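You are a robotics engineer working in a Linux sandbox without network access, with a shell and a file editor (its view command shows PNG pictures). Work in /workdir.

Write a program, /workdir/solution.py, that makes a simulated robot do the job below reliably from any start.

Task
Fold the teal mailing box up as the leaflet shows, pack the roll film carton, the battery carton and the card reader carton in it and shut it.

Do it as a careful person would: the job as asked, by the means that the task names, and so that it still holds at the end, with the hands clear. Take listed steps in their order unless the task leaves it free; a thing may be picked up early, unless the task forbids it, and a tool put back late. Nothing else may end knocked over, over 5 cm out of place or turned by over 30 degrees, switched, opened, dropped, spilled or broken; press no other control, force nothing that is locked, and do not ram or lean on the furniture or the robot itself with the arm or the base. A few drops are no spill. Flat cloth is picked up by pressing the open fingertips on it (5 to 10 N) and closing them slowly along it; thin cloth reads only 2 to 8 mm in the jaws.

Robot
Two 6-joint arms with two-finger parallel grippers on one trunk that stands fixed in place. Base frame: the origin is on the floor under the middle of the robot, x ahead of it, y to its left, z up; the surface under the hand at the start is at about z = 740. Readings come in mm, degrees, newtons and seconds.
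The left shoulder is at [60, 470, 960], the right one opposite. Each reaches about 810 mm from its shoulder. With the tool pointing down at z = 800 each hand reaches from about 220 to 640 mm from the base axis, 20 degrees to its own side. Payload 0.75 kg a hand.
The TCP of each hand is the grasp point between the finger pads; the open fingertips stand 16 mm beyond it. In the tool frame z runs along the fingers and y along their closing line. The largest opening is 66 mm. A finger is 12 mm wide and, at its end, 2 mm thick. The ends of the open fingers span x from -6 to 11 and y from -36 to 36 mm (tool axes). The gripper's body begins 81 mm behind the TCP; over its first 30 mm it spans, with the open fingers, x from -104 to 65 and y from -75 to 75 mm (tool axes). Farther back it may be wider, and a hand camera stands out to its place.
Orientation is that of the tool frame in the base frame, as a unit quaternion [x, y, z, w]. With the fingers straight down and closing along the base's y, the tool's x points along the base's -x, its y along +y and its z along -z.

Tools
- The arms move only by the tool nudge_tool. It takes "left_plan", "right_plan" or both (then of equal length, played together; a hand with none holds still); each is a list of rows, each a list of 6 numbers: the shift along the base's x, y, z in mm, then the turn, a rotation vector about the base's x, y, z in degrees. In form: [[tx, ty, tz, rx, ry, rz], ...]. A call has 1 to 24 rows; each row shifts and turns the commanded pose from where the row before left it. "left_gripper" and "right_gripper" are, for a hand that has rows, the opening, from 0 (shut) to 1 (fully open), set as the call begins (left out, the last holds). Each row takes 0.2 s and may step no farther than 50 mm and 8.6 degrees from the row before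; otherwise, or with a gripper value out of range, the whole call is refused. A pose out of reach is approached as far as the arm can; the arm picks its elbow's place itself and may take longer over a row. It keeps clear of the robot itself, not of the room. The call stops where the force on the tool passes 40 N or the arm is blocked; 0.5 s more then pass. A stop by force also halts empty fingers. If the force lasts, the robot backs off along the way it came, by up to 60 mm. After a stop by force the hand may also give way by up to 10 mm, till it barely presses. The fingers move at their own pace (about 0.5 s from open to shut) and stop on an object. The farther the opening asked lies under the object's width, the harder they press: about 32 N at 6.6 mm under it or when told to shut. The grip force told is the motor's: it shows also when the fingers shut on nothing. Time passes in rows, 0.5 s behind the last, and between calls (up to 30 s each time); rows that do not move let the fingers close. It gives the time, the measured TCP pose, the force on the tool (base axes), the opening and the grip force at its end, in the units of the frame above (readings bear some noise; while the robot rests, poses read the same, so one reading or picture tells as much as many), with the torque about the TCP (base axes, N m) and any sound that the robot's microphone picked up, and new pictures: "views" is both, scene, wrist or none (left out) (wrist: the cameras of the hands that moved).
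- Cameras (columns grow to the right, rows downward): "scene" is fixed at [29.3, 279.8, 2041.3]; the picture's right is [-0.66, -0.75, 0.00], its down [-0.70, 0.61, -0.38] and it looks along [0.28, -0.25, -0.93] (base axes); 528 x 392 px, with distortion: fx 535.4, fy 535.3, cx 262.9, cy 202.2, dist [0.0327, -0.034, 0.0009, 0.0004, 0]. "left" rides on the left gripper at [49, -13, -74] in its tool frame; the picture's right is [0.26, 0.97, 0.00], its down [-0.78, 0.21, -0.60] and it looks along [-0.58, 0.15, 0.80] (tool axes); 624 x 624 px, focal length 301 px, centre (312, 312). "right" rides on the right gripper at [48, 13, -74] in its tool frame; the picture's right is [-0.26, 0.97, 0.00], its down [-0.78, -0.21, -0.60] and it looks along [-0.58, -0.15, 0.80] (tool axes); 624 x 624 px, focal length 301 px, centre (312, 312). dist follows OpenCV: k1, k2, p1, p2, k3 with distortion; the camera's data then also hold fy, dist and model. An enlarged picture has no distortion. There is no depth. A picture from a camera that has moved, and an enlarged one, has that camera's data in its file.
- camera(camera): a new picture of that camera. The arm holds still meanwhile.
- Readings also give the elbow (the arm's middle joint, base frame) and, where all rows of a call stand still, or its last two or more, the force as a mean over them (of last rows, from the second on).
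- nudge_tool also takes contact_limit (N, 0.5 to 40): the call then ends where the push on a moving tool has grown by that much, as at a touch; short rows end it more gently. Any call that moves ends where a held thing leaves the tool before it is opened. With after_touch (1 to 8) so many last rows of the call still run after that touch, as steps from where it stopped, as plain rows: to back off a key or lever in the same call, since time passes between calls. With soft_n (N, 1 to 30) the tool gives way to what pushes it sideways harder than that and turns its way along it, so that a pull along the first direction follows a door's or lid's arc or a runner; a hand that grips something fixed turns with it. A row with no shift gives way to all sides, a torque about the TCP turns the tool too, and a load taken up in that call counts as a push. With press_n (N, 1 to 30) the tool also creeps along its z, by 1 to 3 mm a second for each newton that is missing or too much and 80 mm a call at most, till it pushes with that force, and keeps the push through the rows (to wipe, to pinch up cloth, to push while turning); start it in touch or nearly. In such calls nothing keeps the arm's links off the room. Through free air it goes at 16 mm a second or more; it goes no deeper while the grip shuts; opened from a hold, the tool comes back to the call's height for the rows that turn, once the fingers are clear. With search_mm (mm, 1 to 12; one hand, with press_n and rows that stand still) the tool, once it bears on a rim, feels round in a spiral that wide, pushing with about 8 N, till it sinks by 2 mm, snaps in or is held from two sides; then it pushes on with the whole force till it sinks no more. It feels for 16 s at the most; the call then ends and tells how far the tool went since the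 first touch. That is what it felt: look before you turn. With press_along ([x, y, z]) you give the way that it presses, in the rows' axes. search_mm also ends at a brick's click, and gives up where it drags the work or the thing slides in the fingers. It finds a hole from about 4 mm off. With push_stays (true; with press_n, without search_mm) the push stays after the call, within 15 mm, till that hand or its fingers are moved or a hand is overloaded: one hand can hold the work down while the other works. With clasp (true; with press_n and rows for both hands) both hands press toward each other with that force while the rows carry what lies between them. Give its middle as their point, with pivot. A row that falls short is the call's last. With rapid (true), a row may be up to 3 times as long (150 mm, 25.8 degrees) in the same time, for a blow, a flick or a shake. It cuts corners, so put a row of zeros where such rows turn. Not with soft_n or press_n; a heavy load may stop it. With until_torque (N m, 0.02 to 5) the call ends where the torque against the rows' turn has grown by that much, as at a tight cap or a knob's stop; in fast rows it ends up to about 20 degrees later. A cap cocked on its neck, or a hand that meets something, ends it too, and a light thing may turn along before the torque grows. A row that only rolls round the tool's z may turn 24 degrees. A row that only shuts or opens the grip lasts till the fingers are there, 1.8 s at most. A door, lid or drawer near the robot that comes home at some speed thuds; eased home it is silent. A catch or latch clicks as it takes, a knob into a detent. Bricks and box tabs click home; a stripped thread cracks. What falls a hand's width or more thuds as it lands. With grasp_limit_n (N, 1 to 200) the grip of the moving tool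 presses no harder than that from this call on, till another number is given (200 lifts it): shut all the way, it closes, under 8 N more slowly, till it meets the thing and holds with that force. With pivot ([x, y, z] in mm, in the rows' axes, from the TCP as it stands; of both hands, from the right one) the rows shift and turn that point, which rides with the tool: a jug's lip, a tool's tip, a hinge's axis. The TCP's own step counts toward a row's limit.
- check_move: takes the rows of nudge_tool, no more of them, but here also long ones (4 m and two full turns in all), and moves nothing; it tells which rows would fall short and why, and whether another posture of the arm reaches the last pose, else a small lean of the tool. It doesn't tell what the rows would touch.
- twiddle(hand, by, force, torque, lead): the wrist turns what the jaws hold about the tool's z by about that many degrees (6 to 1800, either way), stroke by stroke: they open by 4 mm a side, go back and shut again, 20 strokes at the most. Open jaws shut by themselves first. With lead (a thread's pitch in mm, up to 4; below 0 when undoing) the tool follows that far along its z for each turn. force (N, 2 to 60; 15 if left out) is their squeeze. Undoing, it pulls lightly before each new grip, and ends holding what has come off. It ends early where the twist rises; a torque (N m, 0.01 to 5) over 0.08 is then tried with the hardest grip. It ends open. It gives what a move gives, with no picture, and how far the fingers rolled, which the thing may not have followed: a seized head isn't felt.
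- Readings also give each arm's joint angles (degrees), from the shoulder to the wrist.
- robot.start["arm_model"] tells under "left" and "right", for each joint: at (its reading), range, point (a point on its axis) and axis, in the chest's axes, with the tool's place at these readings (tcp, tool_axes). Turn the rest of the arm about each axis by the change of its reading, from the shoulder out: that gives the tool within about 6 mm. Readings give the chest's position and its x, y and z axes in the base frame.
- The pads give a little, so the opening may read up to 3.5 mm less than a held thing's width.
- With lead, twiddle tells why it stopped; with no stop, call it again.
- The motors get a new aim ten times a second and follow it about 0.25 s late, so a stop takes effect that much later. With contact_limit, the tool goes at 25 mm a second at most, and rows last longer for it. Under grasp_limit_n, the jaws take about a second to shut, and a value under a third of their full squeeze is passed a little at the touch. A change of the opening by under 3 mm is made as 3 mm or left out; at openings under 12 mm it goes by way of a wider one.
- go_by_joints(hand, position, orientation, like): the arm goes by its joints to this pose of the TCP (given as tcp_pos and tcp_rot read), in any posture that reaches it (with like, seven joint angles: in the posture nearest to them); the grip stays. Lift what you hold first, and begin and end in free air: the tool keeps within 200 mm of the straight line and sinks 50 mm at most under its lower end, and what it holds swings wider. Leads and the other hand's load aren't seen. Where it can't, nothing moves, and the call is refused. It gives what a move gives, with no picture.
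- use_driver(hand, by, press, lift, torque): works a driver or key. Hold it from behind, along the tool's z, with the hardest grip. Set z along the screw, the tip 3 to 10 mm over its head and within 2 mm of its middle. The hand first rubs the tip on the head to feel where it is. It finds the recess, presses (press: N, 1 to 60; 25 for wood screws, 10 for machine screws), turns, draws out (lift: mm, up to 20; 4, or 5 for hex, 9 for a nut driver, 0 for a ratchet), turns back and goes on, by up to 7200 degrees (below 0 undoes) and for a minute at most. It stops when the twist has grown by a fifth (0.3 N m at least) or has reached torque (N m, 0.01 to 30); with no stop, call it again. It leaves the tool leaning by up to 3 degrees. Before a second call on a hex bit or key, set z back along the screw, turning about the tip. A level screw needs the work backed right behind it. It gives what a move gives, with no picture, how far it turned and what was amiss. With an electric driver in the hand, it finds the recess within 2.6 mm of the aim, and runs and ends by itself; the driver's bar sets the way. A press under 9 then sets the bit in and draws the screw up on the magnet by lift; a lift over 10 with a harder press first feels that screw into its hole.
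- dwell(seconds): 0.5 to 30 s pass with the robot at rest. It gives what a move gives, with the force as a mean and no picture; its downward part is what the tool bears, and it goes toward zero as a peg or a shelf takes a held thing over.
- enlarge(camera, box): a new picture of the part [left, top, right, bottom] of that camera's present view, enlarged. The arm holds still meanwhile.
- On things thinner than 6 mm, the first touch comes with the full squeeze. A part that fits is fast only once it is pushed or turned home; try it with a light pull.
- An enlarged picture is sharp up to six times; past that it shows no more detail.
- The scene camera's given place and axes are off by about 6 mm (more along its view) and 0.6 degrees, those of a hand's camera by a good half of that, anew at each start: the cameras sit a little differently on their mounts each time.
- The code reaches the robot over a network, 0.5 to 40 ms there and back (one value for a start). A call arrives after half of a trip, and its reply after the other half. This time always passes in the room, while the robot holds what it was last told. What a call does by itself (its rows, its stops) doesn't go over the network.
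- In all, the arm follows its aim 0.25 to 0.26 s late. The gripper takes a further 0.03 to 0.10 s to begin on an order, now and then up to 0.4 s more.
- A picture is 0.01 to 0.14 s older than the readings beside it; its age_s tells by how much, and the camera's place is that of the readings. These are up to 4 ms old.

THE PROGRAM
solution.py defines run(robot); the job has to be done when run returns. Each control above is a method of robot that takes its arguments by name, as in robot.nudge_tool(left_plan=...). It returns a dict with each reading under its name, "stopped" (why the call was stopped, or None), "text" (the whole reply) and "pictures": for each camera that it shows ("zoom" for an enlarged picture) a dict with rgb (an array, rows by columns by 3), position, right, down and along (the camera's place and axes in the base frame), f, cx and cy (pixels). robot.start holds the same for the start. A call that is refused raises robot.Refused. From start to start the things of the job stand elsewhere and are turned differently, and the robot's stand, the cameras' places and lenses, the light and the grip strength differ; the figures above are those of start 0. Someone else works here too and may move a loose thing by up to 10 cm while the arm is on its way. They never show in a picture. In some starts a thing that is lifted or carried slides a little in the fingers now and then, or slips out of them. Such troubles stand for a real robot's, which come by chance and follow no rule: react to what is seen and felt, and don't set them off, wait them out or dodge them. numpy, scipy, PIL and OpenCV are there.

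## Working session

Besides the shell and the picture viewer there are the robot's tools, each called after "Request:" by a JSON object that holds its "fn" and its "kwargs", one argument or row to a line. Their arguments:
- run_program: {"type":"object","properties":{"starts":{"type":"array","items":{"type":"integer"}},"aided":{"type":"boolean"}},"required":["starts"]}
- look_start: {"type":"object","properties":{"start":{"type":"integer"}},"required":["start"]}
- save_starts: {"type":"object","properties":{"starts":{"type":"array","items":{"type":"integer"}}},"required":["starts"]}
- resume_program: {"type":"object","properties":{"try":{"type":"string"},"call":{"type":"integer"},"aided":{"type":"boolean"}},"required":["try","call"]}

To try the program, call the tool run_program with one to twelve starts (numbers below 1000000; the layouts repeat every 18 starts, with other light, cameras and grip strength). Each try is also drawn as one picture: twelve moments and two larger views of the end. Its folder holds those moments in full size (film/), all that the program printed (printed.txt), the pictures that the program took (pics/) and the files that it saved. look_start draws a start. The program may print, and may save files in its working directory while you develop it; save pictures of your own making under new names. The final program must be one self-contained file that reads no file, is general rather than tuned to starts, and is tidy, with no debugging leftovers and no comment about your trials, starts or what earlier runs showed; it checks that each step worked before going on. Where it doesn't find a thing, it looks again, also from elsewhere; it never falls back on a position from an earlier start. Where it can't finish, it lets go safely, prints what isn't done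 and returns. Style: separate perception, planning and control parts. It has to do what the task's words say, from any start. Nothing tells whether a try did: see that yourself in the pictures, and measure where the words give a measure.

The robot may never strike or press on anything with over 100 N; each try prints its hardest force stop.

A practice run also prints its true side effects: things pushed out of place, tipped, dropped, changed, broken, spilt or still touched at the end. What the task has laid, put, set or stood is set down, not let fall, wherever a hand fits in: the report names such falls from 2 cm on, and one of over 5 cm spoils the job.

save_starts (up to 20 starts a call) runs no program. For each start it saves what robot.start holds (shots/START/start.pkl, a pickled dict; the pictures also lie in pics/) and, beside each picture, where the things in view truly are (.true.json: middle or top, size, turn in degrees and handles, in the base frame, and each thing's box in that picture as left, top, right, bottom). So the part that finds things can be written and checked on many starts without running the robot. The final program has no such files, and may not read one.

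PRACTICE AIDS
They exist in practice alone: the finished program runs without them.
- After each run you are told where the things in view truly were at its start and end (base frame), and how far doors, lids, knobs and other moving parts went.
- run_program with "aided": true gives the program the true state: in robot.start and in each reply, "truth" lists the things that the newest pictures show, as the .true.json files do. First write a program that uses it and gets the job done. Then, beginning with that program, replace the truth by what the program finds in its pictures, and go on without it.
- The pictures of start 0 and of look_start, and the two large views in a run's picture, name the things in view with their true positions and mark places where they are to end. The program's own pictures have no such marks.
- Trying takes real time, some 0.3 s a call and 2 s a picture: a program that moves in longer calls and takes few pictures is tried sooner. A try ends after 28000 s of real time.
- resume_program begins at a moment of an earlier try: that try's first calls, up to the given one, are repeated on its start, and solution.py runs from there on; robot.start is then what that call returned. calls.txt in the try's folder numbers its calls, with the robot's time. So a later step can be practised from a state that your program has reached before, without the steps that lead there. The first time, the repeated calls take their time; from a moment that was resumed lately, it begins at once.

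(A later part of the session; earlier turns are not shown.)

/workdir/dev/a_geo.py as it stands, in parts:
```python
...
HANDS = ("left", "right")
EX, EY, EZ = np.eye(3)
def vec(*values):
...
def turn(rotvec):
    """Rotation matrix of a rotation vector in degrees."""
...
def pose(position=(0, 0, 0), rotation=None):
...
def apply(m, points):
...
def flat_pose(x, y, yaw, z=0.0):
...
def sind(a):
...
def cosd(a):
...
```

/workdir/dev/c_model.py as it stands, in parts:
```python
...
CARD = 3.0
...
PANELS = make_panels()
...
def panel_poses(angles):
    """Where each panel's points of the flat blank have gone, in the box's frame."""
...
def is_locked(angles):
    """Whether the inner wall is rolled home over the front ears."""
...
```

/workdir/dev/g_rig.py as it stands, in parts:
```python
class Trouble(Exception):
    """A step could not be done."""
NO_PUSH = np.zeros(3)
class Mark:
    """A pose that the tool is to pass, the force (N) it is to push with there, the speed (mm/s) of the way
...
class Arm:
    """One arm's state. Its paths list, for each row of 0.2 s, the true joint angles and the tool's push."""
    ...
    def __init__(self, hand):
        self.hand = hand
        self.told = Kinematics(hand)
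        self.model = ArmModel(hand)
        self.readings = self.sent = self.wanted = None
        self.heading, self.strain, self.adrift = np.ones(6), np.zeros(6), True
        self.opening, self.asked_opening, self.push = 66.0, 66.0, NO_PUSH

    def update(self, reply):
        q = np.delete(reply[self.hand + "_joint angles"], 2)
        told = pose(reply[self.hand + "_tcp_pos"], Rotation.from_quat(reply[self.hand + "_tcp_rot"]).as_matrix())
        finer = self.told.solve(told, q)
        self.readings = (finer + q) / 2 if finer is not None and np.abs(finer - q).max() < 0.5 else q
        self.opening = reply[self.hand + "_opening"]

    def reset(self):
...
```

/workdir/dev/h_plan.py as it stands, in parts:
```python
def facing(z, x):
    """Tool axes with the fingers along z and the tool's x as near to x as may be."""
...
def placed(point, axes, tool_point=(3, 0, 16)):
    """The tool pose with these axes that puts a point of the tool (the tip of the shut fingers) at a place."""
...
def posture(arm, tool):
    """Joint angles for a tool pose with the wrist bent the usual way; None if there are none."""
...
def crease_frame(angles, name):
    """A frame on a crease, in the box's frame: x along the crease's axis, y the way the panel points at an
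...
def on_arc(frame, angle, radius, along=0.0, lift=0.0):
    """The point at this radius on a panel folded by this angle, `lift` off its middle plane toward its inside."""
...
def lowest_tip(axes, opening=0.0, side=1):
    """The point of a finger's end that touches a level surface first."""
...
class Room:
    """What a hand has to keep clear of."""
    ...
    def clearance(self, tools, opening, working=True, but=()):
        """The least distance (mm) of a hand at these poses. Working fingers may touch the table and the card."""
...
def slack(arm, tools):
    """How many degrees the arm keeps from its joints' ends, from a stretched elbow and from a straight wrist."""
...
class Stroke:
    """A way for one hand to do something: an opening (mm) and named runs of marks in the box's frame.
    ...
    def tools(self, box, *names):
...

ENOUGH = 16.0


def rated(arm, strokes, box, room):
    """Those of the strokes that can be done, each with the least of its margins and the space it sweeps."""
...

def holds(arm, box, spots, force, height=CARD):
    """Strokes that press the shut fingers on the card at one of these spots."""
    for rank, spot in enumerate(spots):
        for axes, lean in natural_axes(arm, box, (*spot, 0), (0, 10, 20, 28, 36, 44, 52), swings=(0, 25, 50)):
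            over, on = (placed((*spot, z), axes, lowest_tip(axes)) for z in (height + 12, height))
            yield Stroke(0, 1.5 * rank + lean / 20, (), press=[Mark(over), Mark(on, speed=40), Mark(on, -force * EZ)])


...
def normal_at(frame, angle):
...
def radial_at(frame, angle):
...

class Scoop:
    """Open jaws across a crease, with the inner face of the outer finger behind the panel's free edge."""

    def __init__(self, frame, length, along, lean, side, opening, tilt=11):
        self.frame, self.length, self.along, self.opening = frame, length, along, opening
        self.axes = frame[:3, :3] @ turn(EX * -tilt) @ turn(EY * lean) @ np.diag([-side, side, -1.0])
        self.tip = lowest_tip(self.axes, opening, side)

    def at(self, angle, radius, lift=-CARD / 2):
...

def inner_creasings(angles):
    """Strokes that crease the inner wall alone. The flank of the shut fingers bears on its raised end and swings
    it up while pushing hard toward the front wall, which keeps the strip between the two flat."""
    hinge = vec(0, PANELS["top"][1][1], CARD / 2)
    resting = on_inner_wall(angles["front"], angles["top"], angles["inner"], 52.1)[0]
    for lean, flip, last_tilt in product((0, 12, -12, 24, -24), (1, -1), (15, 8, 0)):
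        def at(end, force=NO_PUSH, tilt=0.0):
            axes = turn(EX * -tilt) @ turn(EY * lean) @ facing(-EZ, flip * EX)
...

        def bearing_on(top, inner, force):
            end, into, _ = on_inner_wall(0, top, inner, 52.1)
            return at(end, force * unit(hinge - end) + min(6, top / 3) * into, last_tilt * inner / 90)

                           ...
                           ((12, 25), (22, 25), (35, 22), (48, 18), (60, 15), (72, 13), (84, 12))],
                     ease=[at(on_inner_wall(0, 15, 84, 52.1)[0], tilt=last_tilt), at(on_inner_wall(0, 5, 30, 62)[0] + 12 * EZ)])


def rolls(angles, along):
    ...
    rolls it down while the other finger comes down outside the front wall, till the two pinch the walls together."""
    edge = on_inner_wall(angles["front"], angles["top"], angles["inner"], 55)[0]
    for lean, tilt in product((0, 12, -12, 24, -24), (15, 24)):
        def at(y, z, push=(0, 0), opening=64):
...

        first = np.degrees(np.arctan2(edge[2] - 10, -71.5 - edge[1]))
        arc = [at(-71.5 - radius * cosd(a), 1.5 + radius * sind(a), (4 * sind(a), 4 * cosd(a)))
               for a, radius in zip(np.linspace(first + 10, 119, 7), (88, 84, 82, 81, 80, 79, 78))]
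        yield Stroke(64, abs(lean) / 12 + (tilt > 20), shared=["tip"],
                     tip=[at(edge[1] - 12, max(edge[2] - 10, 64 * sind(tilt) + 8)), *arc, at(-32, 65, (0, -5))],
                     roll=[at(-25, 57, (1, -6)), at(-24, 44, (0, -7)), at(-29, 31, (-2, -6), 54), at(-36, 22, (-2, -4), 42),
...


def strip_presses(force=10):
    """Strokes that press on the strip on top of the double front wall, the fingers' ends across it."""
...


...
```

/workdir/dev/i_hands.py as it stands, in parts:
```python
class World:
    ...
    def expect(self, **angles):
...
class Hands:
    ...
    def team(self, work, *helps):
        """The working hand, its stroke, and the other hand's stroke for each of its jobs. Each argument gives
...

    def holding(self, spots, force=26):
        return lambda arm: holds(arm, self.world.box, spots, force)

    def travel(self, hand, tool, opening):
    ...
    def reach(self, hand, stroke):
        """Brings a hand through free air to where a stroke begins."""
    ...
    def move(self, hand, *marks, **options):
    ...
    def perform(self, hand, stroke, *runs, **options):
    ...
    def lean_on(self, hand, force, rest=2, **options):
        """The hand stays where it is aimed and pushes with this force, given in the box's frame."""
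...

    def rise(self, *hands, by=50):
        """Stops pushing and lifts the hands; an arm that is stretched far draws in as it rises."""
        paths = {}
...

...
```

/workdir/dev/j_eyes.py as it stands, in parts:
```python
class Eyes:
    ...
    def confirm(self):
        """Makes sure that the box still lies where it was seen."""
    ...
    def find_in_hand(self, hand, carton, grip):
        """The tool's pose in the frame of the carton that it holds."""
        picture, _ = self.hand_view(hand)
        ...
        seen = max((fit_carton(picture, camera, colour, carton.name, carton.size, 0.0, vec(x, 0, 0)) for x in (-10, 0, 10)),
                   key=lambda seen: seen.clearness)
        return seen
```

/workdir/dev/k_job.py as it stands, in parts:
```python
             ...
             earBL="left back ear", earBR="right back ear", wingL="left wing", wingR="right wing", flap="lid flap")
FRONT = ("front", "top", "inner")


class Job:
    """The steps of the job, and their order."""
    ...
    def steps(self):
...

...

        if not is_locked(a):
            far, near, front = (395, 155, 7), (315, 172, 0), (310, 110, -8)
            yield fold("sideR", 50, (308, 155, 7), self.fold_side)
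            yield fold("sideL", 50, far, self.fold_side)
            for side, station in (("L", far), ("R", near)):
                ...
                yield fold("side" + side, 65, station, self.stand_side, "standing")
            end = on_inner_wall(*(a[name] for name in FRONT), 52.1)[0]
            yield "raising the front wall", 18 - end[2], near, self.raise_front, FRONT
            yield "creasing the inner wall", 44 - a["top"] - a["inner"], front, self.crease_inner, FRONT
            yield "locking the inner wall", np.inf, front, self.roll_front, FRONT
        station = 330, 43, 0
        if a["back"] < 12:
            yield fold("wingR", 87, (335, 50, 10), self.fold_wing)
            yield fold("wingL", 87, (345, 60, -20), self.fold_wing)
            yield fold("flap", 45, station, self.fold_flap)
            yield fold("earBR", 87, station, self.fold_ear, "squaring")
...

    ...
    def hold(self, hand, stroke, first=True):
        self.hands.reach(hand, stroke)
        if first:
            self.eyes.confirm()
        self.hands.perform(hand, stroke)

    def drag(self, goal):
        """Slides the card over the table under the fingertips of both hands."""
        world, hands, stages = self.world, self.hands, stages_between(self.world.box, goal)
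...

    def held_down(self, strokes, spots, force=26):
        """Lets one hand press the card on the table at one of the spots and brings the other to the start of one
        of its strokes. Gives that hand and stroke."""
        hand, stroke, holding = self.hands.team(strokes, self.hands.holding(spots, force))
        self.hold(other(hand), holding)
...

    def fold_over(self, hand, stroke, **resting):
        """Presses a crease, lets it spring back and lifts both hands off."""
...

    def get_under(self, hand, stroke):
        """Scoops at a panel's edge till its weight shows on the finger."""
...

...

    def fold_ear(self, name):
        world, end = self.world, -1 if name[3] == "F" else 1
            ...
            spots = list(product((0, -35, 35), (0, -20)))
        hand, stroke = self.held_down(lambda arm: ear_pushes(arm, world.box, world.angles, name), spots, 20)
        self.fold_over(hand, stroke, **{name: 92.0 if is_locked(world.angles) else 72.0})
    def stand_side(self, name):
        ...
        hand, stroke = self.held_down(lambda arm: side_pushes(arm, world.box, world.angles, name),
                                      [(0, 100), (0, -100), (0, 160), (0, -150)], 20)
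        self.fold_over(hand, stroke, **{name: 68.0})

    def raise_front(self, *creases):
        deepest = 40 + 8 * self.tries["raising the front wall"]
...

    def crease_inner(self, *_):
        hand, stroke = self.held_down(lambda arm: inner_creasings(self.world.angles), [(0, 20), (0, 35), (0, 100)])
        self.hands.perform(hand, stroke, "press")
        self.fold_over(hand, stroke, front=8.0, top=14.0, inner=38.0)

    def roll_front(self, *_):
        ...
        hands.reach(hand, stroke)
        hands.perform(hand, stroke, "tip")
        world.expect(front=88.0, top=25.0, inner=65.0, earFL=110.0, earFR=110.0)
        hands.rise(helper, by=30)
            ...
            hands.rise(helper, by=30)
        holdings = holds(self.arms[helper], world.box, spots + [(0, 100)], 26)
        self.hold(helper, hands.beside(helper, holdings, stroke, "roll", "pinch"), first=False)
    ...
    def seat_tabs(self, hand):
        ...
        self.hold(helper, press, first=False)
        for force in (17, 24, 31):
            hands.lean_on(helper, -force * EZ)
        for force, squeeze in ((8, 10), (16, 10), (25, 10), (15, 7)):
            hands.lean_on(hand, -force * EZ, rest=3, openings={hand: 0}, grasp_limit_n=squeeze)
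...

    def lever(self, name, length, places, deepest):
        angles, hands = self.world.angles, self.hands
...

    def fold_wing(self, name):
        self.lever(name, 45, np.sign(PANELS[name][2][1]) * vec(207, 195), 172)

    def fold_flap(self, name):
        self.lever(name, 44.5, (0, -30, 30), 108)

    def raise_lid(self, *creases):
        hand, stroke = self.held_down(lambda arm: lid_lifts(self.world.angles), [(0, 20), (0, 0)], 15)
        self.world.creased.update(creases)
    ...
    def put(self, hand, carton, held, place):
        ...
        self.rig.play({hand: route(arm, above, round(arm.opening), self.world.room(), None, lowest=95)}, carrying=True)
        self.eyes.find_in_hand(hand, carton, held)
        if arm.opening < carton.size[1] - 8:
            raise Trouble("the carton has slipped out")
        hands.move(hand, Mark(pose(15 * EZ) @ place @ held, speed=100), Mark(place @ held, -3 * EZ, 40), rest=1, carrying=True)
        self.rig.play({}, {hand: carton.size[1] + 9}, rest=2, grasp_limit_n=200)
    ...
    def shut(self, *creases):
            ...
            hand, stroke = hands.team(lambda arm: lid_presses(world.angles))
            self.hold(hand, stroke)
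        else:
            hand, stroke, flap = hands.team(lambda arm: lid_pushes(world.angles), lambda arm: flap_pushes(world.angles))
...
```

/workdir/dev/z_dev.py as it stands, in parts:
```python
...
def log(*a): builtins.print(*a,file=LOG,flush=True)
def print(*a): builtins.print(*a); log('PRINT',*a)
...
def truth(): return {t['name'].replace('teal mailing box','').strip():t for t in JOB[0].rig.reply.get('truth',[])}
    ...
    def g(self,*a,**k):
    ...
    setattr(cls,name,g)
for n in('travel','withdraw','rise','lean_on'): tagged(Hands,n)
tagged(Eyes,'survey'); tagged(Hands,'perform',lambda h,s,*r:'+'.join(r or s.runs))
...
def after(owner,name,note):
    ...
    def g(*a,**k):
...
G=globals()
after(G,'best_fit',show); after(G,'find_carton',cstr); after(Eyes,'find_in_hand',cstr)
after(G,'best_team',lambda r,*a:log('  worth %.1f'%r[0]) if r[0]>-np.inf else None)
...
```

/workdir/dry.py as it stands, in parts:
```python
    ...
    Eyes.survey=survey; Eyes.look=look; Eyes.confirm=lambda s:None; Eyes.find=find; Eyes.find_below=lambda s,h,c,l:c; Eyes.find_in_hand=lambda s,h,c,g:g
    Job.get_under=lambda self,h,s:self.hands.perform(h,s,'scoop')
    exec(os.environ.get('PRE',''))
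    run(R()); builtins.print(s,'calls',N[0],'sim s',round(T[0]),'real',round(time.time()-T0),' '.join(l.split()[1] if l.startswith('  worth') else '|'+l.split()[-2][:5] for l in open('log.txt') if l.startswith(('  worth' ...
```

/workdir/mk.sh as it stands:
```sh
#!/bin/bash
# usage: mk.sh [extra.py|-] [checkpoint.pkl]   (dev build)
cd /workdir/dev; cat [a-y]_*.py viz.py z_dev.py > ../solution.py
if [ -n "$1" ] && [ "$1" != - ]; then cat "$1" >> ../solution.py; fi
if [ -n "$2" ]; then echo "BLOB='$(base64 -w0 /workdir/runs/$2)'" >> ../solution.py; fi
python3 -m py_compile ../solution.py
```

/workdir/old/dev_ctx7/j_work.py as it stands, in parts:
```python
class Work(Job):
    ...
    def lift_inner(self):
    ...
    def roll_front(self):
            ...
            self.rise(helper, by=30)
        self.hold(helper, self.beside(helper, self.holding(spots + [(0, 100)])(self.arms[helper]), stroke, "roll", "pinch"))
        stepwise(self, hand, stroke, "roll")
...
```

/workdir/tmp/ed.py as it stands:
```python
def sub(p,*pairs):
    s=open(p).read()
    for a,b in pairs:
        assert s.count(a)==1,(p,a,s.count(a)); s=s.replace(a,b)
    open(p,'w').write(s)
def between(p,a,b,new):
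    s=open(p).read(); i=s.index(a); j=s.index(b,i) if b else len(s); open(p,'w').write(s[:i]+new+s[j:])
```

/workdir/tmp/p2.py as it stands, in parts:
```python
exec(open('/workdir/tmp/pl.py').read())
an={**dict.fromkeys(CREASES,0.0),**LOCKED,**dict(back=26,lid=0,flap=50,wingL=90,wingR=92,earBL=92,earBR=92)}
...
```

```bash
cd /workdir; cat > tmp/e1.py <<'E'
exec(open('tmp/ed.py').read())
P='dev/h_plan.py'
between(P,'class Scoop:','def inner_creasings(','''def across_crease(frame, places):
    """Ways to set the open jaws across a crease: the cost, the place along it, the tool's axes in the crease's
    frame, the side of the tool whose finger is the outer one, and the lean along the crease."""
    for (rank, along), lean, side in product(enumerate(places), (0, 12, -12, 25, -25), (1, -1)):
        yield 1.5 * rank + abs(lean) / 16, along, turn(EY * lean) @ np.diag([-side, side, -1.0]), side, lean


def follow_through(frame, length, along, axes, side, first, deepest):
    """Runs in which the outer finger's inner face gets behind a panel's raised edge and takes it all the way
    (`fold`), and then lets it come back (`ease`)."""
    axes = frame[:3, :3] @ turn(EX * -11) @ axes

    def behind(angle, beyond=0.0, depth=9.0):
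        slant = min(angle + 17, 90)
        point = on_arc(frame, angle, length + beyond - depth * sind(slant), along, -CARD / 2 - depth * cosd(slant))
        return placed(point, axes, lowest_tip(axes, WIDE, side))

    return dict(fold=[Mark(behind(first, 9 * (first < 30)), speed=80), Mark(behind(first + 1), speed=60)]
                + [Mark(behind(a), 5 * normal_at(frame, a) - 3 * radial_at(frame, a), 80)
                   for a in np.linspace(first + 9, deepest, int(deepest - first) // 12)]
                + [Mark(behind(deepest), -18 * EZ)] * 2 * (deepest > 160),
                ease=[Mark(behind(a)) for a in np.arange(deepest - 18, 0.59 * deepest - 35, -18)])


def levering(frame, length, along, axes, side, lean, highest=44, press=24):
    """Runs that lift a panel's edge off the table. One fingertip presses on the card just inside the crease,
    the jaws pinch between there and the edge, and the hand rocks over. The fingertip's lower corner leads."""
    def rocked(rock, span, back, height=0.0, force=0.0, **more):
        turned = frame[:3, :3] @ turn(EX * rock) @ turn(EZ * -5 * np.sign(lean)) @ axes
        pivot = apply(frame, (along, -back, CARD / 2 + height))
        return Mark(placed(pivot, turned, lowest_tip(turned, span, -side)), -force * EZ, **more)

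    span = min(length + 11, 66)
    return dict(press=[rocked(-3, span, 3.5, 15, opening=span), rocked(-3, span, 3.5, speed=40, opening=span),
                       rocked(-3, span, 3.5, 0, press, opening=span)],
                pinch=[rocked(-3, length + 3, 5, 0, press, opening=0)] * 7,
                lift=[rocked(highest * share, length + 2, 6, 0, press, speed=30) for share in (0.07, 0.2, 0.4, 0.6, 0.8, 1)]
                + [rocked(highest - 5, length + 1, 3, 0, 4, speed=30)],
                back=[rocked(highest - 10, WIDE, 7, 5, opening=WIDE)] * 2 + [rocked(15, WIDE, 50 - length, 14, opening=WIDE)])


def folds(angles, name, length, places, deepest):
    """Strokes that fold a panel up, press its crease and let it come back."""
    frame = crease_frame(angles, name)
    for cost, along, axes, side, lean in across_crease(frame, places):
        lifting = levering(frame, length, along, axes, side, lean) if angles[name] < 20 else {}
        first = 15 if lifting else max(angles[name] - 10, 12)
        yield Stroke(round(lifting["press"][0].opening) if lifting else WIDE, cost, **lifting,
                     **follow_through(frame, length, along, axes, side, first, deepest))


FRONT = ("front", "top", "inner")
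INNER_WALL = 52.1


def on_inner_wall(front, top, inner, radius, along=0.0):
    """A point on the outer face of the inner wall with the three creases at these angles, and the way into that face."""
    m = panel_poses(dict(front=front, top=top, inner=inner))["inner"]
    return apply(m, (along, PANELS["inner"][1][1] - radius, 0)), m[:3, 2]


def inner_levers():
    """Strokes that raise the end of the inner wall off the table."""
    frame = crease_frame({}, "inner")
    for cost, *choice in across_crease(frame, (0, -15, 15)):
        for highest in (48, 42):
            runs = levering(frame, INNER_WALL, *choice, highest)
            yield Stroke(round(runs["press"][0].opening), cost + (48 - highest) / 2, **runs)


def front_lifts(angles, highest=80):
    """Strokes that take the inner wall by its faces and raise the front wall with it."""
    first, top, inner = (angles[name] for name in FRONT)
    rests = 0.59 * (highest - 16)
    for along, lean, flip in product((0, 25, -25), (0, 12, -12, 24, -24), (1, -1)):
        def at(front, bend=0.0, radius=27, **more):
            point, into = on_inner_wall(front, top, inner + bend, radius, along)
            tilt = np.clip(90 - front - top - inner - bend, -25, 28)
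            axes = turn(EX * tilt) @ turn(EY * lean) @ facing(-EZ, flip * EX)
            return Mark(placed(point + into * CARD / 2, axes), speed=80, **more)

        bends = np.interp(np.linspace(0, 1, 7), (0, 0.3, 1), (0, 10, 42 - top - inner))
        yield Stroke(36, abs(along) / 25 + abs(lean) / 12, moves=FRONT,
                     grip=[at(first, radius=70), at(first)] + [at(first, opening=0)] * 3,
                     lift=[at(front, bend) for front, bend in zip(np.linspace(first, highest, 7), bends)] + [at(rests + 3)],
                     ease=[at(rests + 3, opening=36)] * 2 + [at(rests + 3, radius=70, opening=36)])


''')
sub(P,('end, into, _ = on_inner_wall(0, top, inner, 52.1)','end, into = on_inner_wall(0, top, inner, INNER_WALL)'),
 ('resting = on_inner_wall(angles["front"], angles["top"], angles["inner"], 52.1)[0]','resting = on_inner_wall(*(angles[name] for name in FRONT), INNER_WALL)[0]'),
 ('on_inner_wall(0, 15, 84, 52.1)','on_inner_wall(0, 15, 84, INNER_WALL)'),
 ('''    edge = on_inner_wall(angles["front"], angles["top"], angles["inner"], 55)[0]
''','''    low, end = (on_inner_wall(*(angles[name] for name in FRONT), radius)[0] for radius in (22, 55))
    first, radius = np.degrees(np.arctan2(low[2], -71.5 - low[1])), np.hypot(low[2], 71.5 + low[1])
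'''),
 ('''        first = np.degrees(np.arctan2(edge[2] - 10, -71.5 - edge[1]))
        arc = [at(-71.5 - radius * cosd(a), 1.5 + radius * sind(a), (4 * sind(a), 4 * cosd(a)))
               for a, radius in zip(np.linspace(first + 10, 119, 7), (88, 84, 82, 81, 80, 79, 78))]
''','''        arc = [at(-71.5 - r * cosd(a), 1.5 + r * sind(a), (4 * sind(a), 4 * cosd(a)))
               for a, r in zip(np.linspace(min(first, 110), 119, 7), np.linspace(max(radius, 70), 77, 7))]
'''),
 ('tip=[at(edge[1] - 12, max(edge[2] - 10, 64 * sind(tilt) + 8)), *arc,','tip=[at(min(low[1], end[1]) - 16, max(low[2], 64 * sind(tilt) + 8)), *arc,'),
 ('ENOUGH = 16.0\n','ENOUGH = 16.0\nWIDE = 64\n'),
 ('def holds(arm, box, spots, force, height=CARD):','def holds(arm, box, spots, force=19):'),
 ('for z in (height + 12, height))','for z in (CARD + 12, CARD))'),
 ('def strip_presses(force=10):','def strip_presses(force=17):'))
sub(P,('def across_crease(frame, places):','def across_crease(places):'),('across_crease(frame, places):\n        lifting','across_crease(places):\n        lifting'),('across_crease(frame, (0, -15, 15))','across_crease((0, -15, 15))'))
sub('dev/g_rig.py',('''        self.opening = reply[self.hand + "_opening"]
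''','''        self.opening, self.force = reply[self.hand + "_opening"], np.linalg.norm(reply[self.hand + "_force"])
'''),('self.opening, self.asked_opening, self.push = 66.0, 66.0, NO_PUSH','self.opening, self.asked_opening, self.force, self.push = 66.0, 66.0, 0.0, NO_PUSH'))
sub('dev/i_hands.py',('''    def holding(self, spots, force=26):
        return lambda arm: holds(arm, self.world.box, spots, force)
''','''    def holding(self, spots):
        return lambda arm: holds(arm, self.world.box, spots)
'''),('''    def rise(self''','''    def press_harder(self, hand, by=8.0, reading=30.0):
        """Presses down harder, but only till the force reads so much: the robot stops at 40 N."""
        arm = self.arms[hand]
        self.move(hand, Mark(arm.aimed_tool, arm.push - np.clip(reading - arm.force, 0, by) * EZ))

    def rise(self'''))
J='dev/k_job.py'
sub(J,('FRONT = ("front", "top", "inner")\n',''),
 ('''            end = on_inner_wall(*(a[name] for name in FRONT), 52.1)[0]
            yield "raising the front wall", 18 - end[2], near, self.raise_front, FRONT
            yield "creasing the inner wall", 44 - a["top"] - a["inner"], front, self.crease_inner, FRONT
''','''            end = on_inner_wall(*(a[name] for name in FRONT), INNER_WALL)[0]
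            yield "lifting the inner wall", 14 - end[2], near, self.lift_inner, FRONT
            yield "creasing the inner wall", 40 - a["top"] - a["inner"], front, self.crease_inner, FRONT
            yield "raising the front wall", 28 - a["front"], front, self.raise_front, FRONT
'''),
 ('''        self.hands.perform(hand, stroke)

    def drag''','''        self.hands.perform(hand, stroke)
        self.hands.press_harder(hand)

    def drag'''),
 ('def held_down(self, strokes, spots, force=26):','def held_down(self, strokes, spots):'),
 ('self.hands.holding(spots, force))','self.hands.holding(spots))'),
 ('world.angles, name), spots, 20)','world.angles, name), spots)'),
 ('(0, 160), (0, -150)], 20)','(0, 160), (0, -150)])'),
 ('[(0, 20), (0, 0)], 15)','[(0, 20), (0, 0)])'),
 ('spots + [(0, 100)], 26)','spots + [(0, 100)])'),
 ('''        for force in (17, 24, 31):
            hands.lean_on(helper, -force * EZ)
''','''        hands.press_harder(helper, reading=34)
'''),
 ('''        hands.perform(hand, stroke, "tip")
''','''        hands.perform(hand, stroke, "tip", rest=1)
        if (self.arms[hand].tool - self.arms[hand].aimed_tool)[2, 3] < -2:
            raise Trouble("the finger has slid over the inner wall")
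'''),
 ('''            self.hold(hand, stroke)
        else:''','''            hands.reach(hand, stroke)
            self.eyes.confirm()
            hands.perform(hand, stroke)
        else:'''),
 ('''        self.eyes.find_in_hand(hand, carton, held)
        if arm.opening < carton.size[1] - 8:
            raise Trouble("the carton has slipped out")
''','''        held = self.eyes.find_in_hand(hand, carton, held)
        if arm.opening < carton.size[1] - 8:
            raise Trouble("the carton has slipped out")
'''))
between(J,'    def get_under(','    def fold_ear(','''    def lever(self, hand, stroke):
        """Lifts a panel's edge off the table, in a second go if it slips from the finger."""
        hands, arm = self.hands, self.arms[hand]
        for _ in range(2):
            hands.perform(hand, stroke, "press")
            hands.perform(hand, stroke, "pinch", grasp_limit_n=15)
            hands.perform(hand, stroke, "lift")
            lifted = arm.opening > 30
            hands.perform(hand, stroke, "back", grasp_limit_n=200)
            if lifted:
                return

    def fold(self, name, length, places, deepest, spots):
        hand, stroke = self.held_down(lambda arm: folds(self.world.angles, name, length, places, deepest), spots)
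        self.world.creased.add(name)
        if "lift" in stroke.runs:
            self.lever(hand, stroke)
        self.fold_over(hand, stroke, **{name: min(0.59 * (deepest - 16), 68 if name[:4] == "side" else 92)})

    def fold_side(self, name):
        self.fold(name, 53.3, (0, -25, 25, -45, 45), 150, [(0, -45), (0, 45), (40 if name == "sideL" else -40, -45)])

''')
between(J,'    def raise_front(','    def crease_inner(','''    def lift_inner(self, *creases):
        hand, stroke = self.hands.team(lambda arm: inner_levers())
        self.hands.reach(hand, stroke)
        self.eyes.confirm()
        self.world.creased.update(creases)
        self.lever(hand, stroke)
        self.world.expect(inner=18.0)
        self.hands.rise(hand)

''')
sub(J,('''front=8.0, top=14.0, inner=38.0)
''','''front=3.0, top=10.0, inner=42.0)

    def raise_front(self, *_):
        hand, stroke = self.held_down(lambda arm: front_lifts(self.world.angles), [(0, -10), (0, 5), (0, 20), (0, 35)])
        self.hands.perform(hand, stroke)
        self.world.expect(front=38.0)
        self.hands.rise(*HANDS, by=30)
'''))
between(J,'    def lever(self, name, length','    def raise_lid(','''    def fold_wing(self, name):
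        self.fold(name, 45, np.sign(PANELS[name][2][1]) * vec(207, 195), 172, [(0, 40), (0, 20), (0, 0)])

    def fold_flap(self, name):
        self.fold(name, 44.5, (0, -30, 30), 108, [(0, 40), (0, 20), (0, 0)])

''')
sub('dev/j_eyes.py',('''                   key=lambda seen: seen.clearness)
        return seen''','''                   key=lambda seen: seen.clearness)
        sure = seen.clearness > 0.4 and abs(seen.place[0, 3]) < 20
        return pose((-seen.place[0, 3], 0, 0)) @ grip if sure else grip'''),
 ('''"""The tool's pose in the frame of the carton that it holds."""''','''"""The tool's pose in the frame of the carton that it holds, which may have slid along the fingers."""'''))
sub('dev/z_dev.py',("; after(Eyes,'find_in_hand',cstr)","; after(Eyes,'find_in_hand',lambda r,s,h,c,g:log('  in hand',r[:3,3]-g[:3,3],truth().get(c.name+' carton',{}).get('tilt')))"),("'rise','lean_on')","'rise','lean_on','press_harder')"))
sub('dry.py',("    Job.get_under=lambda self,h,s:self.hands.perform(h,s,'scoop')\n","    Job.lever=lambda self,h,s:self.hands.perform(h,s,'press','pinch','lift','back')\n"))
E
python3 tmp/e1.py && ./mk.sh && python3 dry.py 5; grep -n "FRONT" dev/*.py | head -3
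```

```text
While folding the right side wall: the hands find no way to share the work
While folding the right side wall: the hands find no way to share the work
While folding the right side wall: the hands find no way to share the work
While folding the right side wall: the hands find no way to share the work
While folding the right side wall: the hands find no way to share the work
Not done: folding the right side wall, folding the left side wall, folding the left front ear, folding the left back ear, standing the left side wall, folding the right front ear, folding the right back ear, standing the right side wall, lifting the inner wall, creasing the inner wall, raising the front wall, locking the inner wall, folding the right wing, folding the left wing, folding the lid flap, squaring the right back ear, squaring the left back ear, raising the back wall, packing the roll film carton, packing the battery carton, packing the card reader carton, shutting the lid
5 calls 18 sim s 31 real 11 |155.] |wall |wall |wall |wall |wall
dev/h_plan.py:407:FRONT = ("front", "top", "inner")
dev/h_plan.py:428:    first, top, inner = (angles[name] for name in FRONT)
dev/h_plan.py:438:        yield Stroke(36, abs(along) / 25 + abs(lean) / 12, moves=FRONT,
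```

```bash
cd /workdir; cat tmp/pl.py; cat > tmp/p1.py <<'E'
exec(open('tmp/pl.py').read())
arms={h:Arm(h) for h in HANDS}
def rep(label,strokes,box,ang):
    room=Room(box,ang)
    for h,a in arms.items():
        ss=list(strokes); r=rated(a,ss,box,room); r.sort(key=lambda c:c[1].cost-c[0])
        print(label,h,[(round(c[0],1),round(c[1].cost,1),ss.index(c[1])) for c in r[:4]])
def lev(name,length,places,ang,hi=44):
    fr=crease_frame(ang,name)
    return [Stroke(64,c,**levering(fr,length,*ch,hi)) for c,*ch in across_crease(places)]
for st in ((308,155,7),(330,155,7),(350,155,0),(330,155,-15),(330,155,20)):
    for hi in (44,38): rep(f'sideR {st} {hi}',lev('sideR',53.3,(0,-25,25,-45,45),{},hi),flat_pose(*st,740),{})
for st in ((395,155,7),(395,155,-10),(395,155,20)):
    for hi in (44,38): rep(f'sideL {st} {hi}',lev('sideL',53.3,(0,-25,25,-45,45),dict(sideR=68),hi),flat_pose(*st,740),dict(sideR=68))
A=dict(sideL=69,sideR=69,earFL=73,earFR=73,earBL=73,earBR=73)
rep('inner',list(inner_levers()),flat_pose(315,172,0,740),A)
E
python3 tmp/p1.py
```

```text
exec(open('/workdir/dev/off.py').read())
A={h:Arm(h) for h in HANDS}
def desc(h,s,box):
    t=s.tools(box); z=box[:3,:3].T@t[0][:3,2]; return f"{h} tip {apply(inverse(box)@t[0],(3,0,16)).round()} z {z.round(2)} x {(box[:3,:3].T@t[0][:3,0]).round(1)} q {posture(A[h],t[0]).round()} slack {slack(A[h],t):.0f} cost {s.cost:.1f}"
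def team(box,an,work,*helps,hands=HANDS):
    room=Room(box,an)
    for h in hands:
        t0=time.time(); o=HANDS[1-HANDS.index(h)]
        W=rated(A[h],work(A[h]),box,room)
        if not W: print(box[:2,3],round(yaw_of(box)),h,'none'); continue
        H=[rated(A[o],j(A[o]),box,room) for j in helps]
        if not helps:
            m,s,_=max(W,key=lambda c:c[0]-c[1].cost); w,S=m-s.cost,[s]
        else: w,*S=best_team(W,*H)
        print(box[:2,3],round(yaw_of(box)),h,len(W),[len(x) for x in H],'worth %.1f'%w,'%.1fs'%(time.time()-t0))
        if S:
            print('   ',desc(h,S[0],box),'clear %.0f'%room.clearance(S[0].tools(box),S[0].opening))
            for s in S[1:]: print('   ',desc(o,s,box),'gap %.0f'%gap(swept(S[0].tools(box),S[0].opening),swept(s.tools(box),s.opening)))
def ck(path):
    n,st,scene=pickle.load(open('/workdir/runs/'+path,'rb'))
    for h,a in st['arms'].items():
        a=dict(a); A[h].model=ArmModel(h,a.pop('errors')); A[h].__dict__.update(a)
    return st
sideR (308, 155, 7) 44 left [(16.0, 0.0, 0), (16.0, 0.8, 2), (16.0, 1.5, 10), (16.0, 2.2, 12)]
sideR (308, 155, 7) 44 right []
sideR (308, 155, 7) 38 left [(16.0, 0.0, 0), (16.0, 0.8, 2), (16.0, 1.5, 10), (16.0, 2.2, 12)]
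sideR (308, 155, 7) 38 right []
sideR (330, 155, 7) 44 left [(np.float64(9.3), 1.5, 10), (np.float64(11.8), 4.5, 30), (np.float64(6.3), 0.0, 0), (np.float64(7.7), 2.2, 12)]
sideR (330, 155, 7) 44 right []
sideR (330, 155, 7) 38 left [(np.float64(9.3), 1.5, 10), (np.float64(11.8), 4.5, 30), (np.float64(7.1), 0.8, 4), (np.float64(6.3), 0.0, 0)]
sideR (330, 155, 7) 38 right []
sideR (350, 155, 0) 44 left []
sideR (350, 155, 0) 44 right []
sideR (350, 155, 0) 38 left []
sideR (350, 155, 0) 38 right []
sideR (330, 155, -15) 44 left [(np.float64(13.6), 0.8, 2), (np.float64(15.1), 3.0, 20), (np.float64(9.4), 0.0, 0), (np.float64(10.3), 3.1, 16)]
sideR (330, 155, -15) 44 right []
sideR (330, 155, -15) 38 left [(np.float64(13.6), 0.8, 2), (np.float64(14.3), 3.0, 20), (np.float64(10.2), 0.0, 0), (np.float64(10.3), 3.1, 16)]
sideR (330, 155, -15) 38 right []
sideR (330, 155, 20) 44 left [(16.0, 1.5, 10), (np.float64(13.1), 0.8, 4), (16.0, 4.5, 30), (np.float64(11.1), 0.0, 0)]
sideR (330, 155, 20) 44 right []
sideR (330, 155, 20) 38 left [(16.0, 1.5, 10), (16.0, 4.5, 30), (np.float64(11.9), 0.8, 4), (np.float64(11.1), 0.0, 0)]
sideR (330, 155, 20) 38 right []
sideL (395, 155, 7) 44 left [(np.float64(15.0), 0.0, 1), (np.float64(14.0), 0.0, 0), (np.float64(15.9), 2.2, 13), (np.float64(14.9), 1.5, 11)]
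sideL (395, 155, 7) 44 right []
sideL (395, 155, 7) 38 left [(np.float64(15.0), 0.0, 1), (np.float64(15.6), 0.8, 5), (16.0, 1.5, 11), (np.float64(14.0), 0.0, 0)]
sideL (395, 155, 7) 38 right []
sideL (395, 155, -10) 44 left [(np.float64(15.6), 0.0, 0), (np.float64(14.1), 0.0, 1), (np.float64(14.2), 0.8, 3), (np.float64(13.8), 0.8, 2)]
sideL (395, 155, -10) 44 right []
sideL (395, 155, -10) 38 left [(np.float64(15.6), 0.0, 0), (np.float64(15.0), 0.8, 4), (np.float64(14.1), 0.0, 1), (np.float64(14.3), 0.8, 5)]
sideL (395, 155, -10) 38 right []
sideL (395, 155, 20) 44 left [(16.0, 0.0, 1), (np.float64(15.7), 1.5, 11), (np.float64(14.7), 0.8, 3), (16.0, 2.2, 13)]
sideL (395, 155, 20) 44 right []
sideL (395, 155, 20) 38 left [(16.0, 0.0, 1), (np.float64(15.6), 0.8, 5), (16.0, 1.5, 11), (np.float64(14.7), 0.8, 3)]
sideL (395, 155, 20) 38 right []
inner left [(np.float64(7.6), 1.5, 22), (np.float64(6.1), 0.0, 2), (np.float64(7.7), 3.0, 3), (np.float64(8.1), 4.5, 23)]
inner right []
```

```bash
cd /workdir; cat > tmp/e2.py <<'E'
exec(open('tmp/ed.py').read())
P='dev/h_plan.py'
between(P,'def across_crease(','FRONT = (','''WIDTHS = dict(sideL=53.3, sideR=53.3, inner=52.1, wingL=45.0, wingR=45.0, flap=44.5)


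def across_crease(name):
    """Ways to set the open jaws across a crease: the cost, the place along it, the tool's axes in the crease's
    frame, the side of the tool whose finger is the outer one, and the lean along the crease."""
    places = dict(wingL=(207, 195), wingR=(-207, -195), inner=(0, -15, 15)).get(name, (0, -25, 25, -45, 45))
    for (rank, along), lean, side in product(enumerate(places), (0, 12, -12, 25, -25), (1, -1)):
        yield 1.5 * rank + abs(lean) / 16, along, turn(EY * lean) @ np.diag([-side, side, -1.0]), side, lean


def levers(name, press=24):
    """Strokes that lift a panel's edge off the table. One fingertip presses on the card just inside the crease,
    the jaws pinch between there and the edge, and the hand rocks over. The fingertip's lower corner leads."""
    frame, width = crease_frame({}, name), WIDTHS[name]
    for (cost, along, axes, side, lean), highest in product(across_crease(name), (47, 42)):
        def rocked(rock, span, back, height=0.0, force=0.0, **more):
            turned = frame[:3, :3] @ turn(EX * rock) @ turn(EZ * -5 * np.sign(lean)) @ axes
            pivot = apply(frame, (along, -back, CARD / 2 + height))
            return Mark(placed(pivot, turned, lowest_tip(turned, span, -side)), -force * EZ, **more)

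        span = int(width + 11)
        yield Stroke(span, cost + (47 - highest) / 2,
                     press=[rocked(-3, span, 3.5, 15, opening=span), rocked(-3, span, 3.5, speed=40, opening=span),
                            rocked(-3, span, 3.5, 0, press, opening=span)],
                     pinch=[rocked(-3, width + 3, 5, 0, press, opening=0)] * 7,
                     lift=[rocked(highest * share, width + 2, 6, 0, press, speed=30) for share in (0.07, 0.2, 0.4, 0.6, 0.8, 1)]
                     + [rocked(highest - 5, width + 1, 3, 0, 4, speed=30)],
                     back=[rocked(highest - 10, span, 5, 5, opening=span)] * 2 + [rocked(15, span, 0, 14, opening=span)])


def folds(angles, name, deepest, opening=64):
    """Strokes in which the outer finger's inner face gets behind a panel's raised edge, takes it all the way and
    lets it come back."""
    frame, first = crease_frame(angles, name), max(angles[name] - 5, 11)
    for cost, along, axes, side, _ in across_crease(name):
        axes = frame[:3, :3] @ turn(EX * -11) @ axes

        def behind(angle, beyond=0.0, depth=9.0):
            slant = min(angle + 17, 90)
            radius = WIDTHS[name] + beyond - depth * sind(slant)
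            point = on_arc(frame, angle, radius, along, -CARD / 2 - depth * cosd(slant))
            return placed(point, axes, lowest_tip(axes, opening, side))

        yield Stroke(opening, cost,
                     fold=[Mark(behind(first, 9 * (first < 30)), speed=80), Mark(behind(first + 1), speed=60)]
                     + [Mark(behind(a), 5 * normal_at(frame, a) - 3 * radial_at(frame, a), 80)
                        for a in np.linspace(first + 9, deepest, max(int(deepest - first) // 12, 2))]
                     + [Mark(behind(deepest), -18 * EZ)] * 2 * (deepest > 160),
                     ease=[Mark(behind(a)) for a in np.arange(deepest - 18, 0.59 * deepest - 35, -18)])


''')
between(P,'def inner_levers(','def front_lifts(','')
sub(P,('INNER_WALL = 52.1\n',''),('WIDE = 64\n',''))
s=open(P).read().replace('INNER_WALL','WIDTHS["inner"]'); open(P,'w').write(s)
J='dev/k_job.py'
between(J,'    def lever(self','    def fold_ear(','''    def lift_edge(self, name, *others):
        hands = self.hands
        hand, stroke = hands.team(lambda arm: levers(name))
        hands.reach(hand, stroke)
        self.eyes.confirm()
        self.world.creased.update((name, *others))
        hands.perform(hand, stroke, "press")
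        hands.perform(hand, stroke, "pinch", grasp_limit_n=15)
        hands.perform(hand, stroke, "lift")
        hands.perform(hand, stroke, "back", grasp_limit_n=200)
        self.world.expect(**{name: 18.0})
        hands.rise(hand)

    def fold_up(self, name):
        if name[:4] == "side":
            deepest, rests, spots = 150, 68, [(0, -45), (0, 45), (40 if name == "sideL" else -40, -45)]
        else:
            deepest, rests, spots = *((108, 52) if name == "flap" else (172, 92)), [(0, 40), (0, 20), (0, 0)]
        hand, stroke = self.held_down(lambda arm: folds(self.world.angles, name, deepest), spots)
        self.fold_over(hand, stroke, **{name: rests})

''')
between(J,'    def lift_inner(','    def crease_inner(','')
between(J,'    def fold_wing(','    def raise_lid(','')
sub(J,('''        if not is_locked(a):
''','''        def from_flat(name, least, station):
            yield fold(name, 13, station, self.lift_edge, "lifting")
            yield fold(name, least, station, self.fold_up)

        if not is_locked(a):
'''),('yield fold("sideR", 50, (308, 155, 7), self.fold_side)','yield from from_flat("sideR", 50, (308, 155, 7))'),
('yield fold("sideL", 50, far, self.fold_side)','yield from from_flat("sideL", 50, far)'),
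('yield fold("wingR", 87, (335, 50, 10), self.fold_wing)','yield from from_flat("wingR", 87, (335, 50, 10))'),
('yield fold("wingL", 87, (345, 60, -20), self.fold_wing)','yield from from_flat("wingL", 87, (345, 60, -20))'),
('yield fold("flap", 45, station, self.fold_flap)','yield from from_flat("flap", 45, station)'),
('near, self.lift_inner, FRONT','near, self.lift_edge, FRONT[::-1]'),('FRONT), INNER_WALL)','FRONT), WIDTHS["inner"])'))
sub('dry.py',("    Job.lever=lambda self,h,s:self.hands.perform(h,s,'press','pinch','lift','back')\n",""))
E
python3 tmp/e2.py && ./mk.sh && python3 -c "
exec(open('dev/off.py').read()); print(crease_frame({},'wingL')[:3,0],np.sign(PANELS['wingL'][2][1]))"; python3 dry.py 5
```

```text
[0. 1. 0.] 1.0
While raising the front wall: the hands find no way to share the work
While raising the front wall: the hands find no way to share the work
While raising the front wall: the hands find no way to share the work
While raising the front wall: the hands find no way to share the work
While raising the front wall: the hands find no way to share the work
Not done: raising the front wall, locking the inner wall, lifting the right wing, folding the right wing, lifting the left wing, folding the left wing, lifting the lid flap, folding the lid flap, squaring the right back ear, squaring the left back ear, raising the back wall, packing the roll film carton, packing the battery carton, packing the card reader carton, shutting the lid
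5 calls 123 sim s 316 real 23 |155.] |wall 16.0 |wall 10.1 |155.] |wall 15.1 |wall -2.4 0.5 |ear -10.0 9.4 |ear 6.1 |172.] |ear 6.7 |ear 10.7 |wall 9.7 |110.] |wall 12.2 |wall |wall |wall |wall |wall
```

```bash
cd /workdir; cat > tmp/p1.py <<'E'
exec(open('tmp/pl.py').read())
E_=dict(sideL=69,sideR=69,earFL=73,earFR=73,earBL=73,earBR=73)
an={**E_,'front':3,'top':10,'inner':42}
for st in ((310,110,-8),(310,80,-8),(310,60,0)):
  box=flat_pose(*st,740)
  for sp in ([(0,-10),(0,5),(0,20),(0,35)],[(0,50)],[(0,100)]):
    team(box,an,lambda a:front_lifts(an),lambda a:holds(a,box,sp),hands=['right'])
an=dict(sideR=68,sideL=18)
for st in ((395,155,7),(395,155,-8),(395,130,7)):
  box=flat_pose(*st,740)
  for sp in ([(0,-45),(0,45),(40,-45)],[(30,45),(30,55)]):
    team(box,an,lambda a:folds(an,'sideL',150),lambda a:holds(a,box,sp))
E
python3 tmp/p1.py
```

```text
[310. 110.] -8 right none
[310. 110.] -8 right none
[310. 110.] -8 right none
[310.  80.] -8 right none
[310.  80.] -8 right none
[310.  80.] -8 right none
[310.  60.] 0 right none
[310.  60.] 0 right none
[310.  60.] 0 right none
[395. 155.] 7 left 24 [23] worth -2.4 0.8s
    left tip [-114.   -5.   13.] z [ 0.2 -0.2 -1. ] x [ 0.   1.  -0.2] q [ 59.  24. 121. -15.  19. -11.] slack 9 cost 0.8 clear 5
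    right tip [  1. -41.  18.] z [ 0.1  0.6 -0.8] x [0.2 0.8 0.6] q [ 54.  60.  55.  30.  37. 130.] slack 5 cost 1.8 gap 12
[395. 155.] 7 right 4 [126] worth 0.5 0.8s
    right tip [-114.  -40.   14.] z [ 0.2  0.4 -0.9] x [-0.1  0.9  0.4] q [ 67.  49.  75.   7.  29. 142.] slack 9 cost 6.1 clear 18
    left tip [ 0. 45. 15.] z [ 0.1 -0.1 -1. ] x [-0.7 -0.7 -0. ] q [ 39.  28. 111.   0.  30.  89.] slack 19 cost 2.0 gap 25
[395. 155.] 7 left 24 [0] worth -inf 0.3s
[395. 155.] 7 right 4 [81] worth 2.5 0.5s
    right tip [-114.  -40.   14.] z [ 0.2  0.4 -0.9] x [-0.1  0.9  0.4] q [ 67.  49.  75.   7.  29. 142.] slack 9 cost 6.1 clear 18
    left tip [30. 45. 15.] z [ 0.  0. -1.] x [-0.7 -0.7  0. ] q [36. 36. 96.  0. 48. 90.] slack 30 cost 0.0 gap 28
[395. 155.] -8 left 46 [30] worth 2.5 0.9s
    left tip [-113.   25.   12.] z [ 0.2 -0.  -1. ] x [ 0. -1.  0.] q [ 55.  21. 127. -19.  26. 154.] slack 16 cost 3.0 clear 10
    right tip [  0. -45.  15.] z [-0.   0.7 -0.7] x [-1.  -0.1 -0. ] q [53. 57. 66. 52. 28. 17.] slack 8 cost 2.2 gap 20
[395. 155.] -8 right 1 [131] worth -5.5 0.7s
    right tip [-114.  -20.   14.] z [ 0.2  0.4 -0.9] x [ 0.1 -0.9 -0.4] q [72. 59. 54. -9. 41. -7.] slack 3 cost 3.1 clear 0
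    left tip [ 0. 45. 15.] z [ 0.2 -0.3 -0.9] x [-0.8 -0.6 -0. ] q [ 33.  28. 116.  28.  22.  35.] slack 10 cost 2.5 gap 18
[395. 155.] -8 left 46 [0] worth -inf 0.5s
[395. 155.] -8 right 1 [77] worth -3.5 0.5s
    right tip [-114.  -20.   14.] z [ 0.2  0.4 -0.9] x [ 0.1 -0.9 -0.4] q [72. 59. 54. -9. 41. -7.] slack 3 cost 3.1 clear 0
    left tip [30. 45. 15.] z [ 0.1 -0.1 -1. ] x [-0.8 -0.6 -0. ] q [ 34.  33. 101.   8.  37.  57.] slack 25 cost 0.5 gap 19
[395. 130.] 7 left 24 [36] worth -2.2 1.1s
    left tip [-114.   -5.   13.] z [ 0.2 -0.2 -1. ] x [ 0.   1.  -0.2] q [ 61.  27. 116. -15.  22. -10.] slack 12 cost 0.8 clear 5
    right tip [ 41. -41.  18.] z [ 0.2  0.6 -0.8] x [0.2 0.8 0.6] q [ 50.  61.  53.  29.  38. 131.] slack 4 cost 4.8 gap 15
[395. 130.] 7 right 8 [130] worth 5.7 0.8s
    right tip [-114.  -40.   14.] z [ 0.2  0.4 -0.9] x [-0.1  0.9  0.4] q [ 66.  45.  83.  10.  25. 139.] slack 14 cost 6.1 clear 18
    left tip [ 0. 45. 15.] z [ 0.1 -0.1 -1. ] x [-0.8 -0.7 -0. ] q [ 41.  30. 107.   0.  32.  89.] slack 21 cost 2.0 gap 26
[395. 130.] 7 left 24 [0] worth -inf 0.3s
[395. 130.] 7 right 8 [82] worth 7.7 0.5s
    right tip [-114.  -40.   14.] z [ 0.2  0.4 -0.9] x [-0.1  0.9  0.4] q [ 66.  45.  83.  10.  25. 139.] slack 14 cost 6.1 clear 18
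    left tip [30. 45. 15.] z [ 0.  0. -1.] x [-0.7 -0.7  0. ] q [39. 38. 92.  0. 51. 90.] slack 28 cost 0.0 gap 27
```

```bash
cd /workdir; cat > tmp/p1.py <<'E'
exec(open('tmp/pl.py').read())
E_=dict(sideL=69,sideR=69,earFL=73,earFR=73,earBL=73,earBR=73)
an={**E_,'front':3,'top':10,'inner':42}
box=flat_pose(310,110,-8,740); room=Room(box,an)
for s in list(front_lifts(an))[:10]:
    t=s.tools(box); a=A['right']
    qs=[posture(a,x) for x in t]
    print(round(slack(a,t)),round(room.clearance(t,36,but=FRONT)),[None if q is None else q[[2,3,4]].round().astype(int).tolist() for q in qs[::2]])
E
python3 tmp/p1.py
```

```text
-99 4 [[115, 35, 21], [97, 10, 36], [58, -2, 80], None, [64, -1, 77]]
-99 40 [[114, 35, 21], [96, 11, 36], [58, -2, 80], None, [63, -1, 78]]
-99 23 [[109, 46, 36], [92, 26, 46], [51, 8, 87], None, [57, 10, 85]]
-99 59 [[108, 45, 36], [91, 25, 47], [50, 8, 88], None, [56, 10, 85]]
-99 -19 [[118, -14, 11], [101, -14, 30], [64, -14, 75], None, [69, -13, 72]]
-99 23 [[118, -11, 11], [100, -14, 30], [64, -14, 75], None, [68, -13, 72]]
-99 40 [[101, 48, 51], [84, 34, 59], [43, 18, 96], None, [49, 20, 93]]
-99 56 [[100, 48, 51], [83, 34, 59], [41, 18, 97], None, [48, 20, 93]]
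-99 -40 [[120, -73, 19], [102, -42, 32], [69, -26, 72], None, [73, -26, 69]]
-99 7 [[119, -72, 18], [102, -41, 32], [68, -26, 72], None, [73, -26, 69]]
```

```bash
cd /workdir; cat > tmp/e3.py <<'E'
exec(open('tmp/ed.py').read())
sub('dev/h_plan.py',('def front_lifts(angles, highest=80):','def front_lifts(angles, highest=64):'),('bend, -25, 28)','bend, -8, 26)'),('(0, 10, 42 - top - inner)','(0, 8, 40 - top - inner)'))
sub('dev/k_job.py',('28 - a["front"]','18 - a["front"]'),('expect(front=38.0)','expect(front=27.0)'),
('[(0, -45), (0, 45), (40 if name == "sideL" else -40, -45)]','[(0, -45), (30 if name == "sideL" else -30, 45), (0, 45)]'))
E
python3 tmp/e3.py; ./mk.sh; python3 dry.py 5
```

```text
The box is folded, packed and shut.
5 calls 320 sim s 769 real 60 |155.] |wall 16.0 |wall 10.1 |155.] |wall 15.1 |wall -2.4 1.0 |ear -10.0 9.4 |ear 6.1 |172.] |ear 6.7 |ear 10.7 |wall 9.7 |110.] |wall 12.2 |wall 5.6 |wall 8.9 |50.]) 9.6 14.0 |wing 11.7 |wing 10.9 |60.]) 9.6 16.0 |wing 15.5 |wing 8.4 |43.]) 10.1 16.0 |flap 16.0 |flap 10.8 |ear 3.5 |ear -1.1 |wall 10.4 |carto |carto |carto |lid 15.0
```

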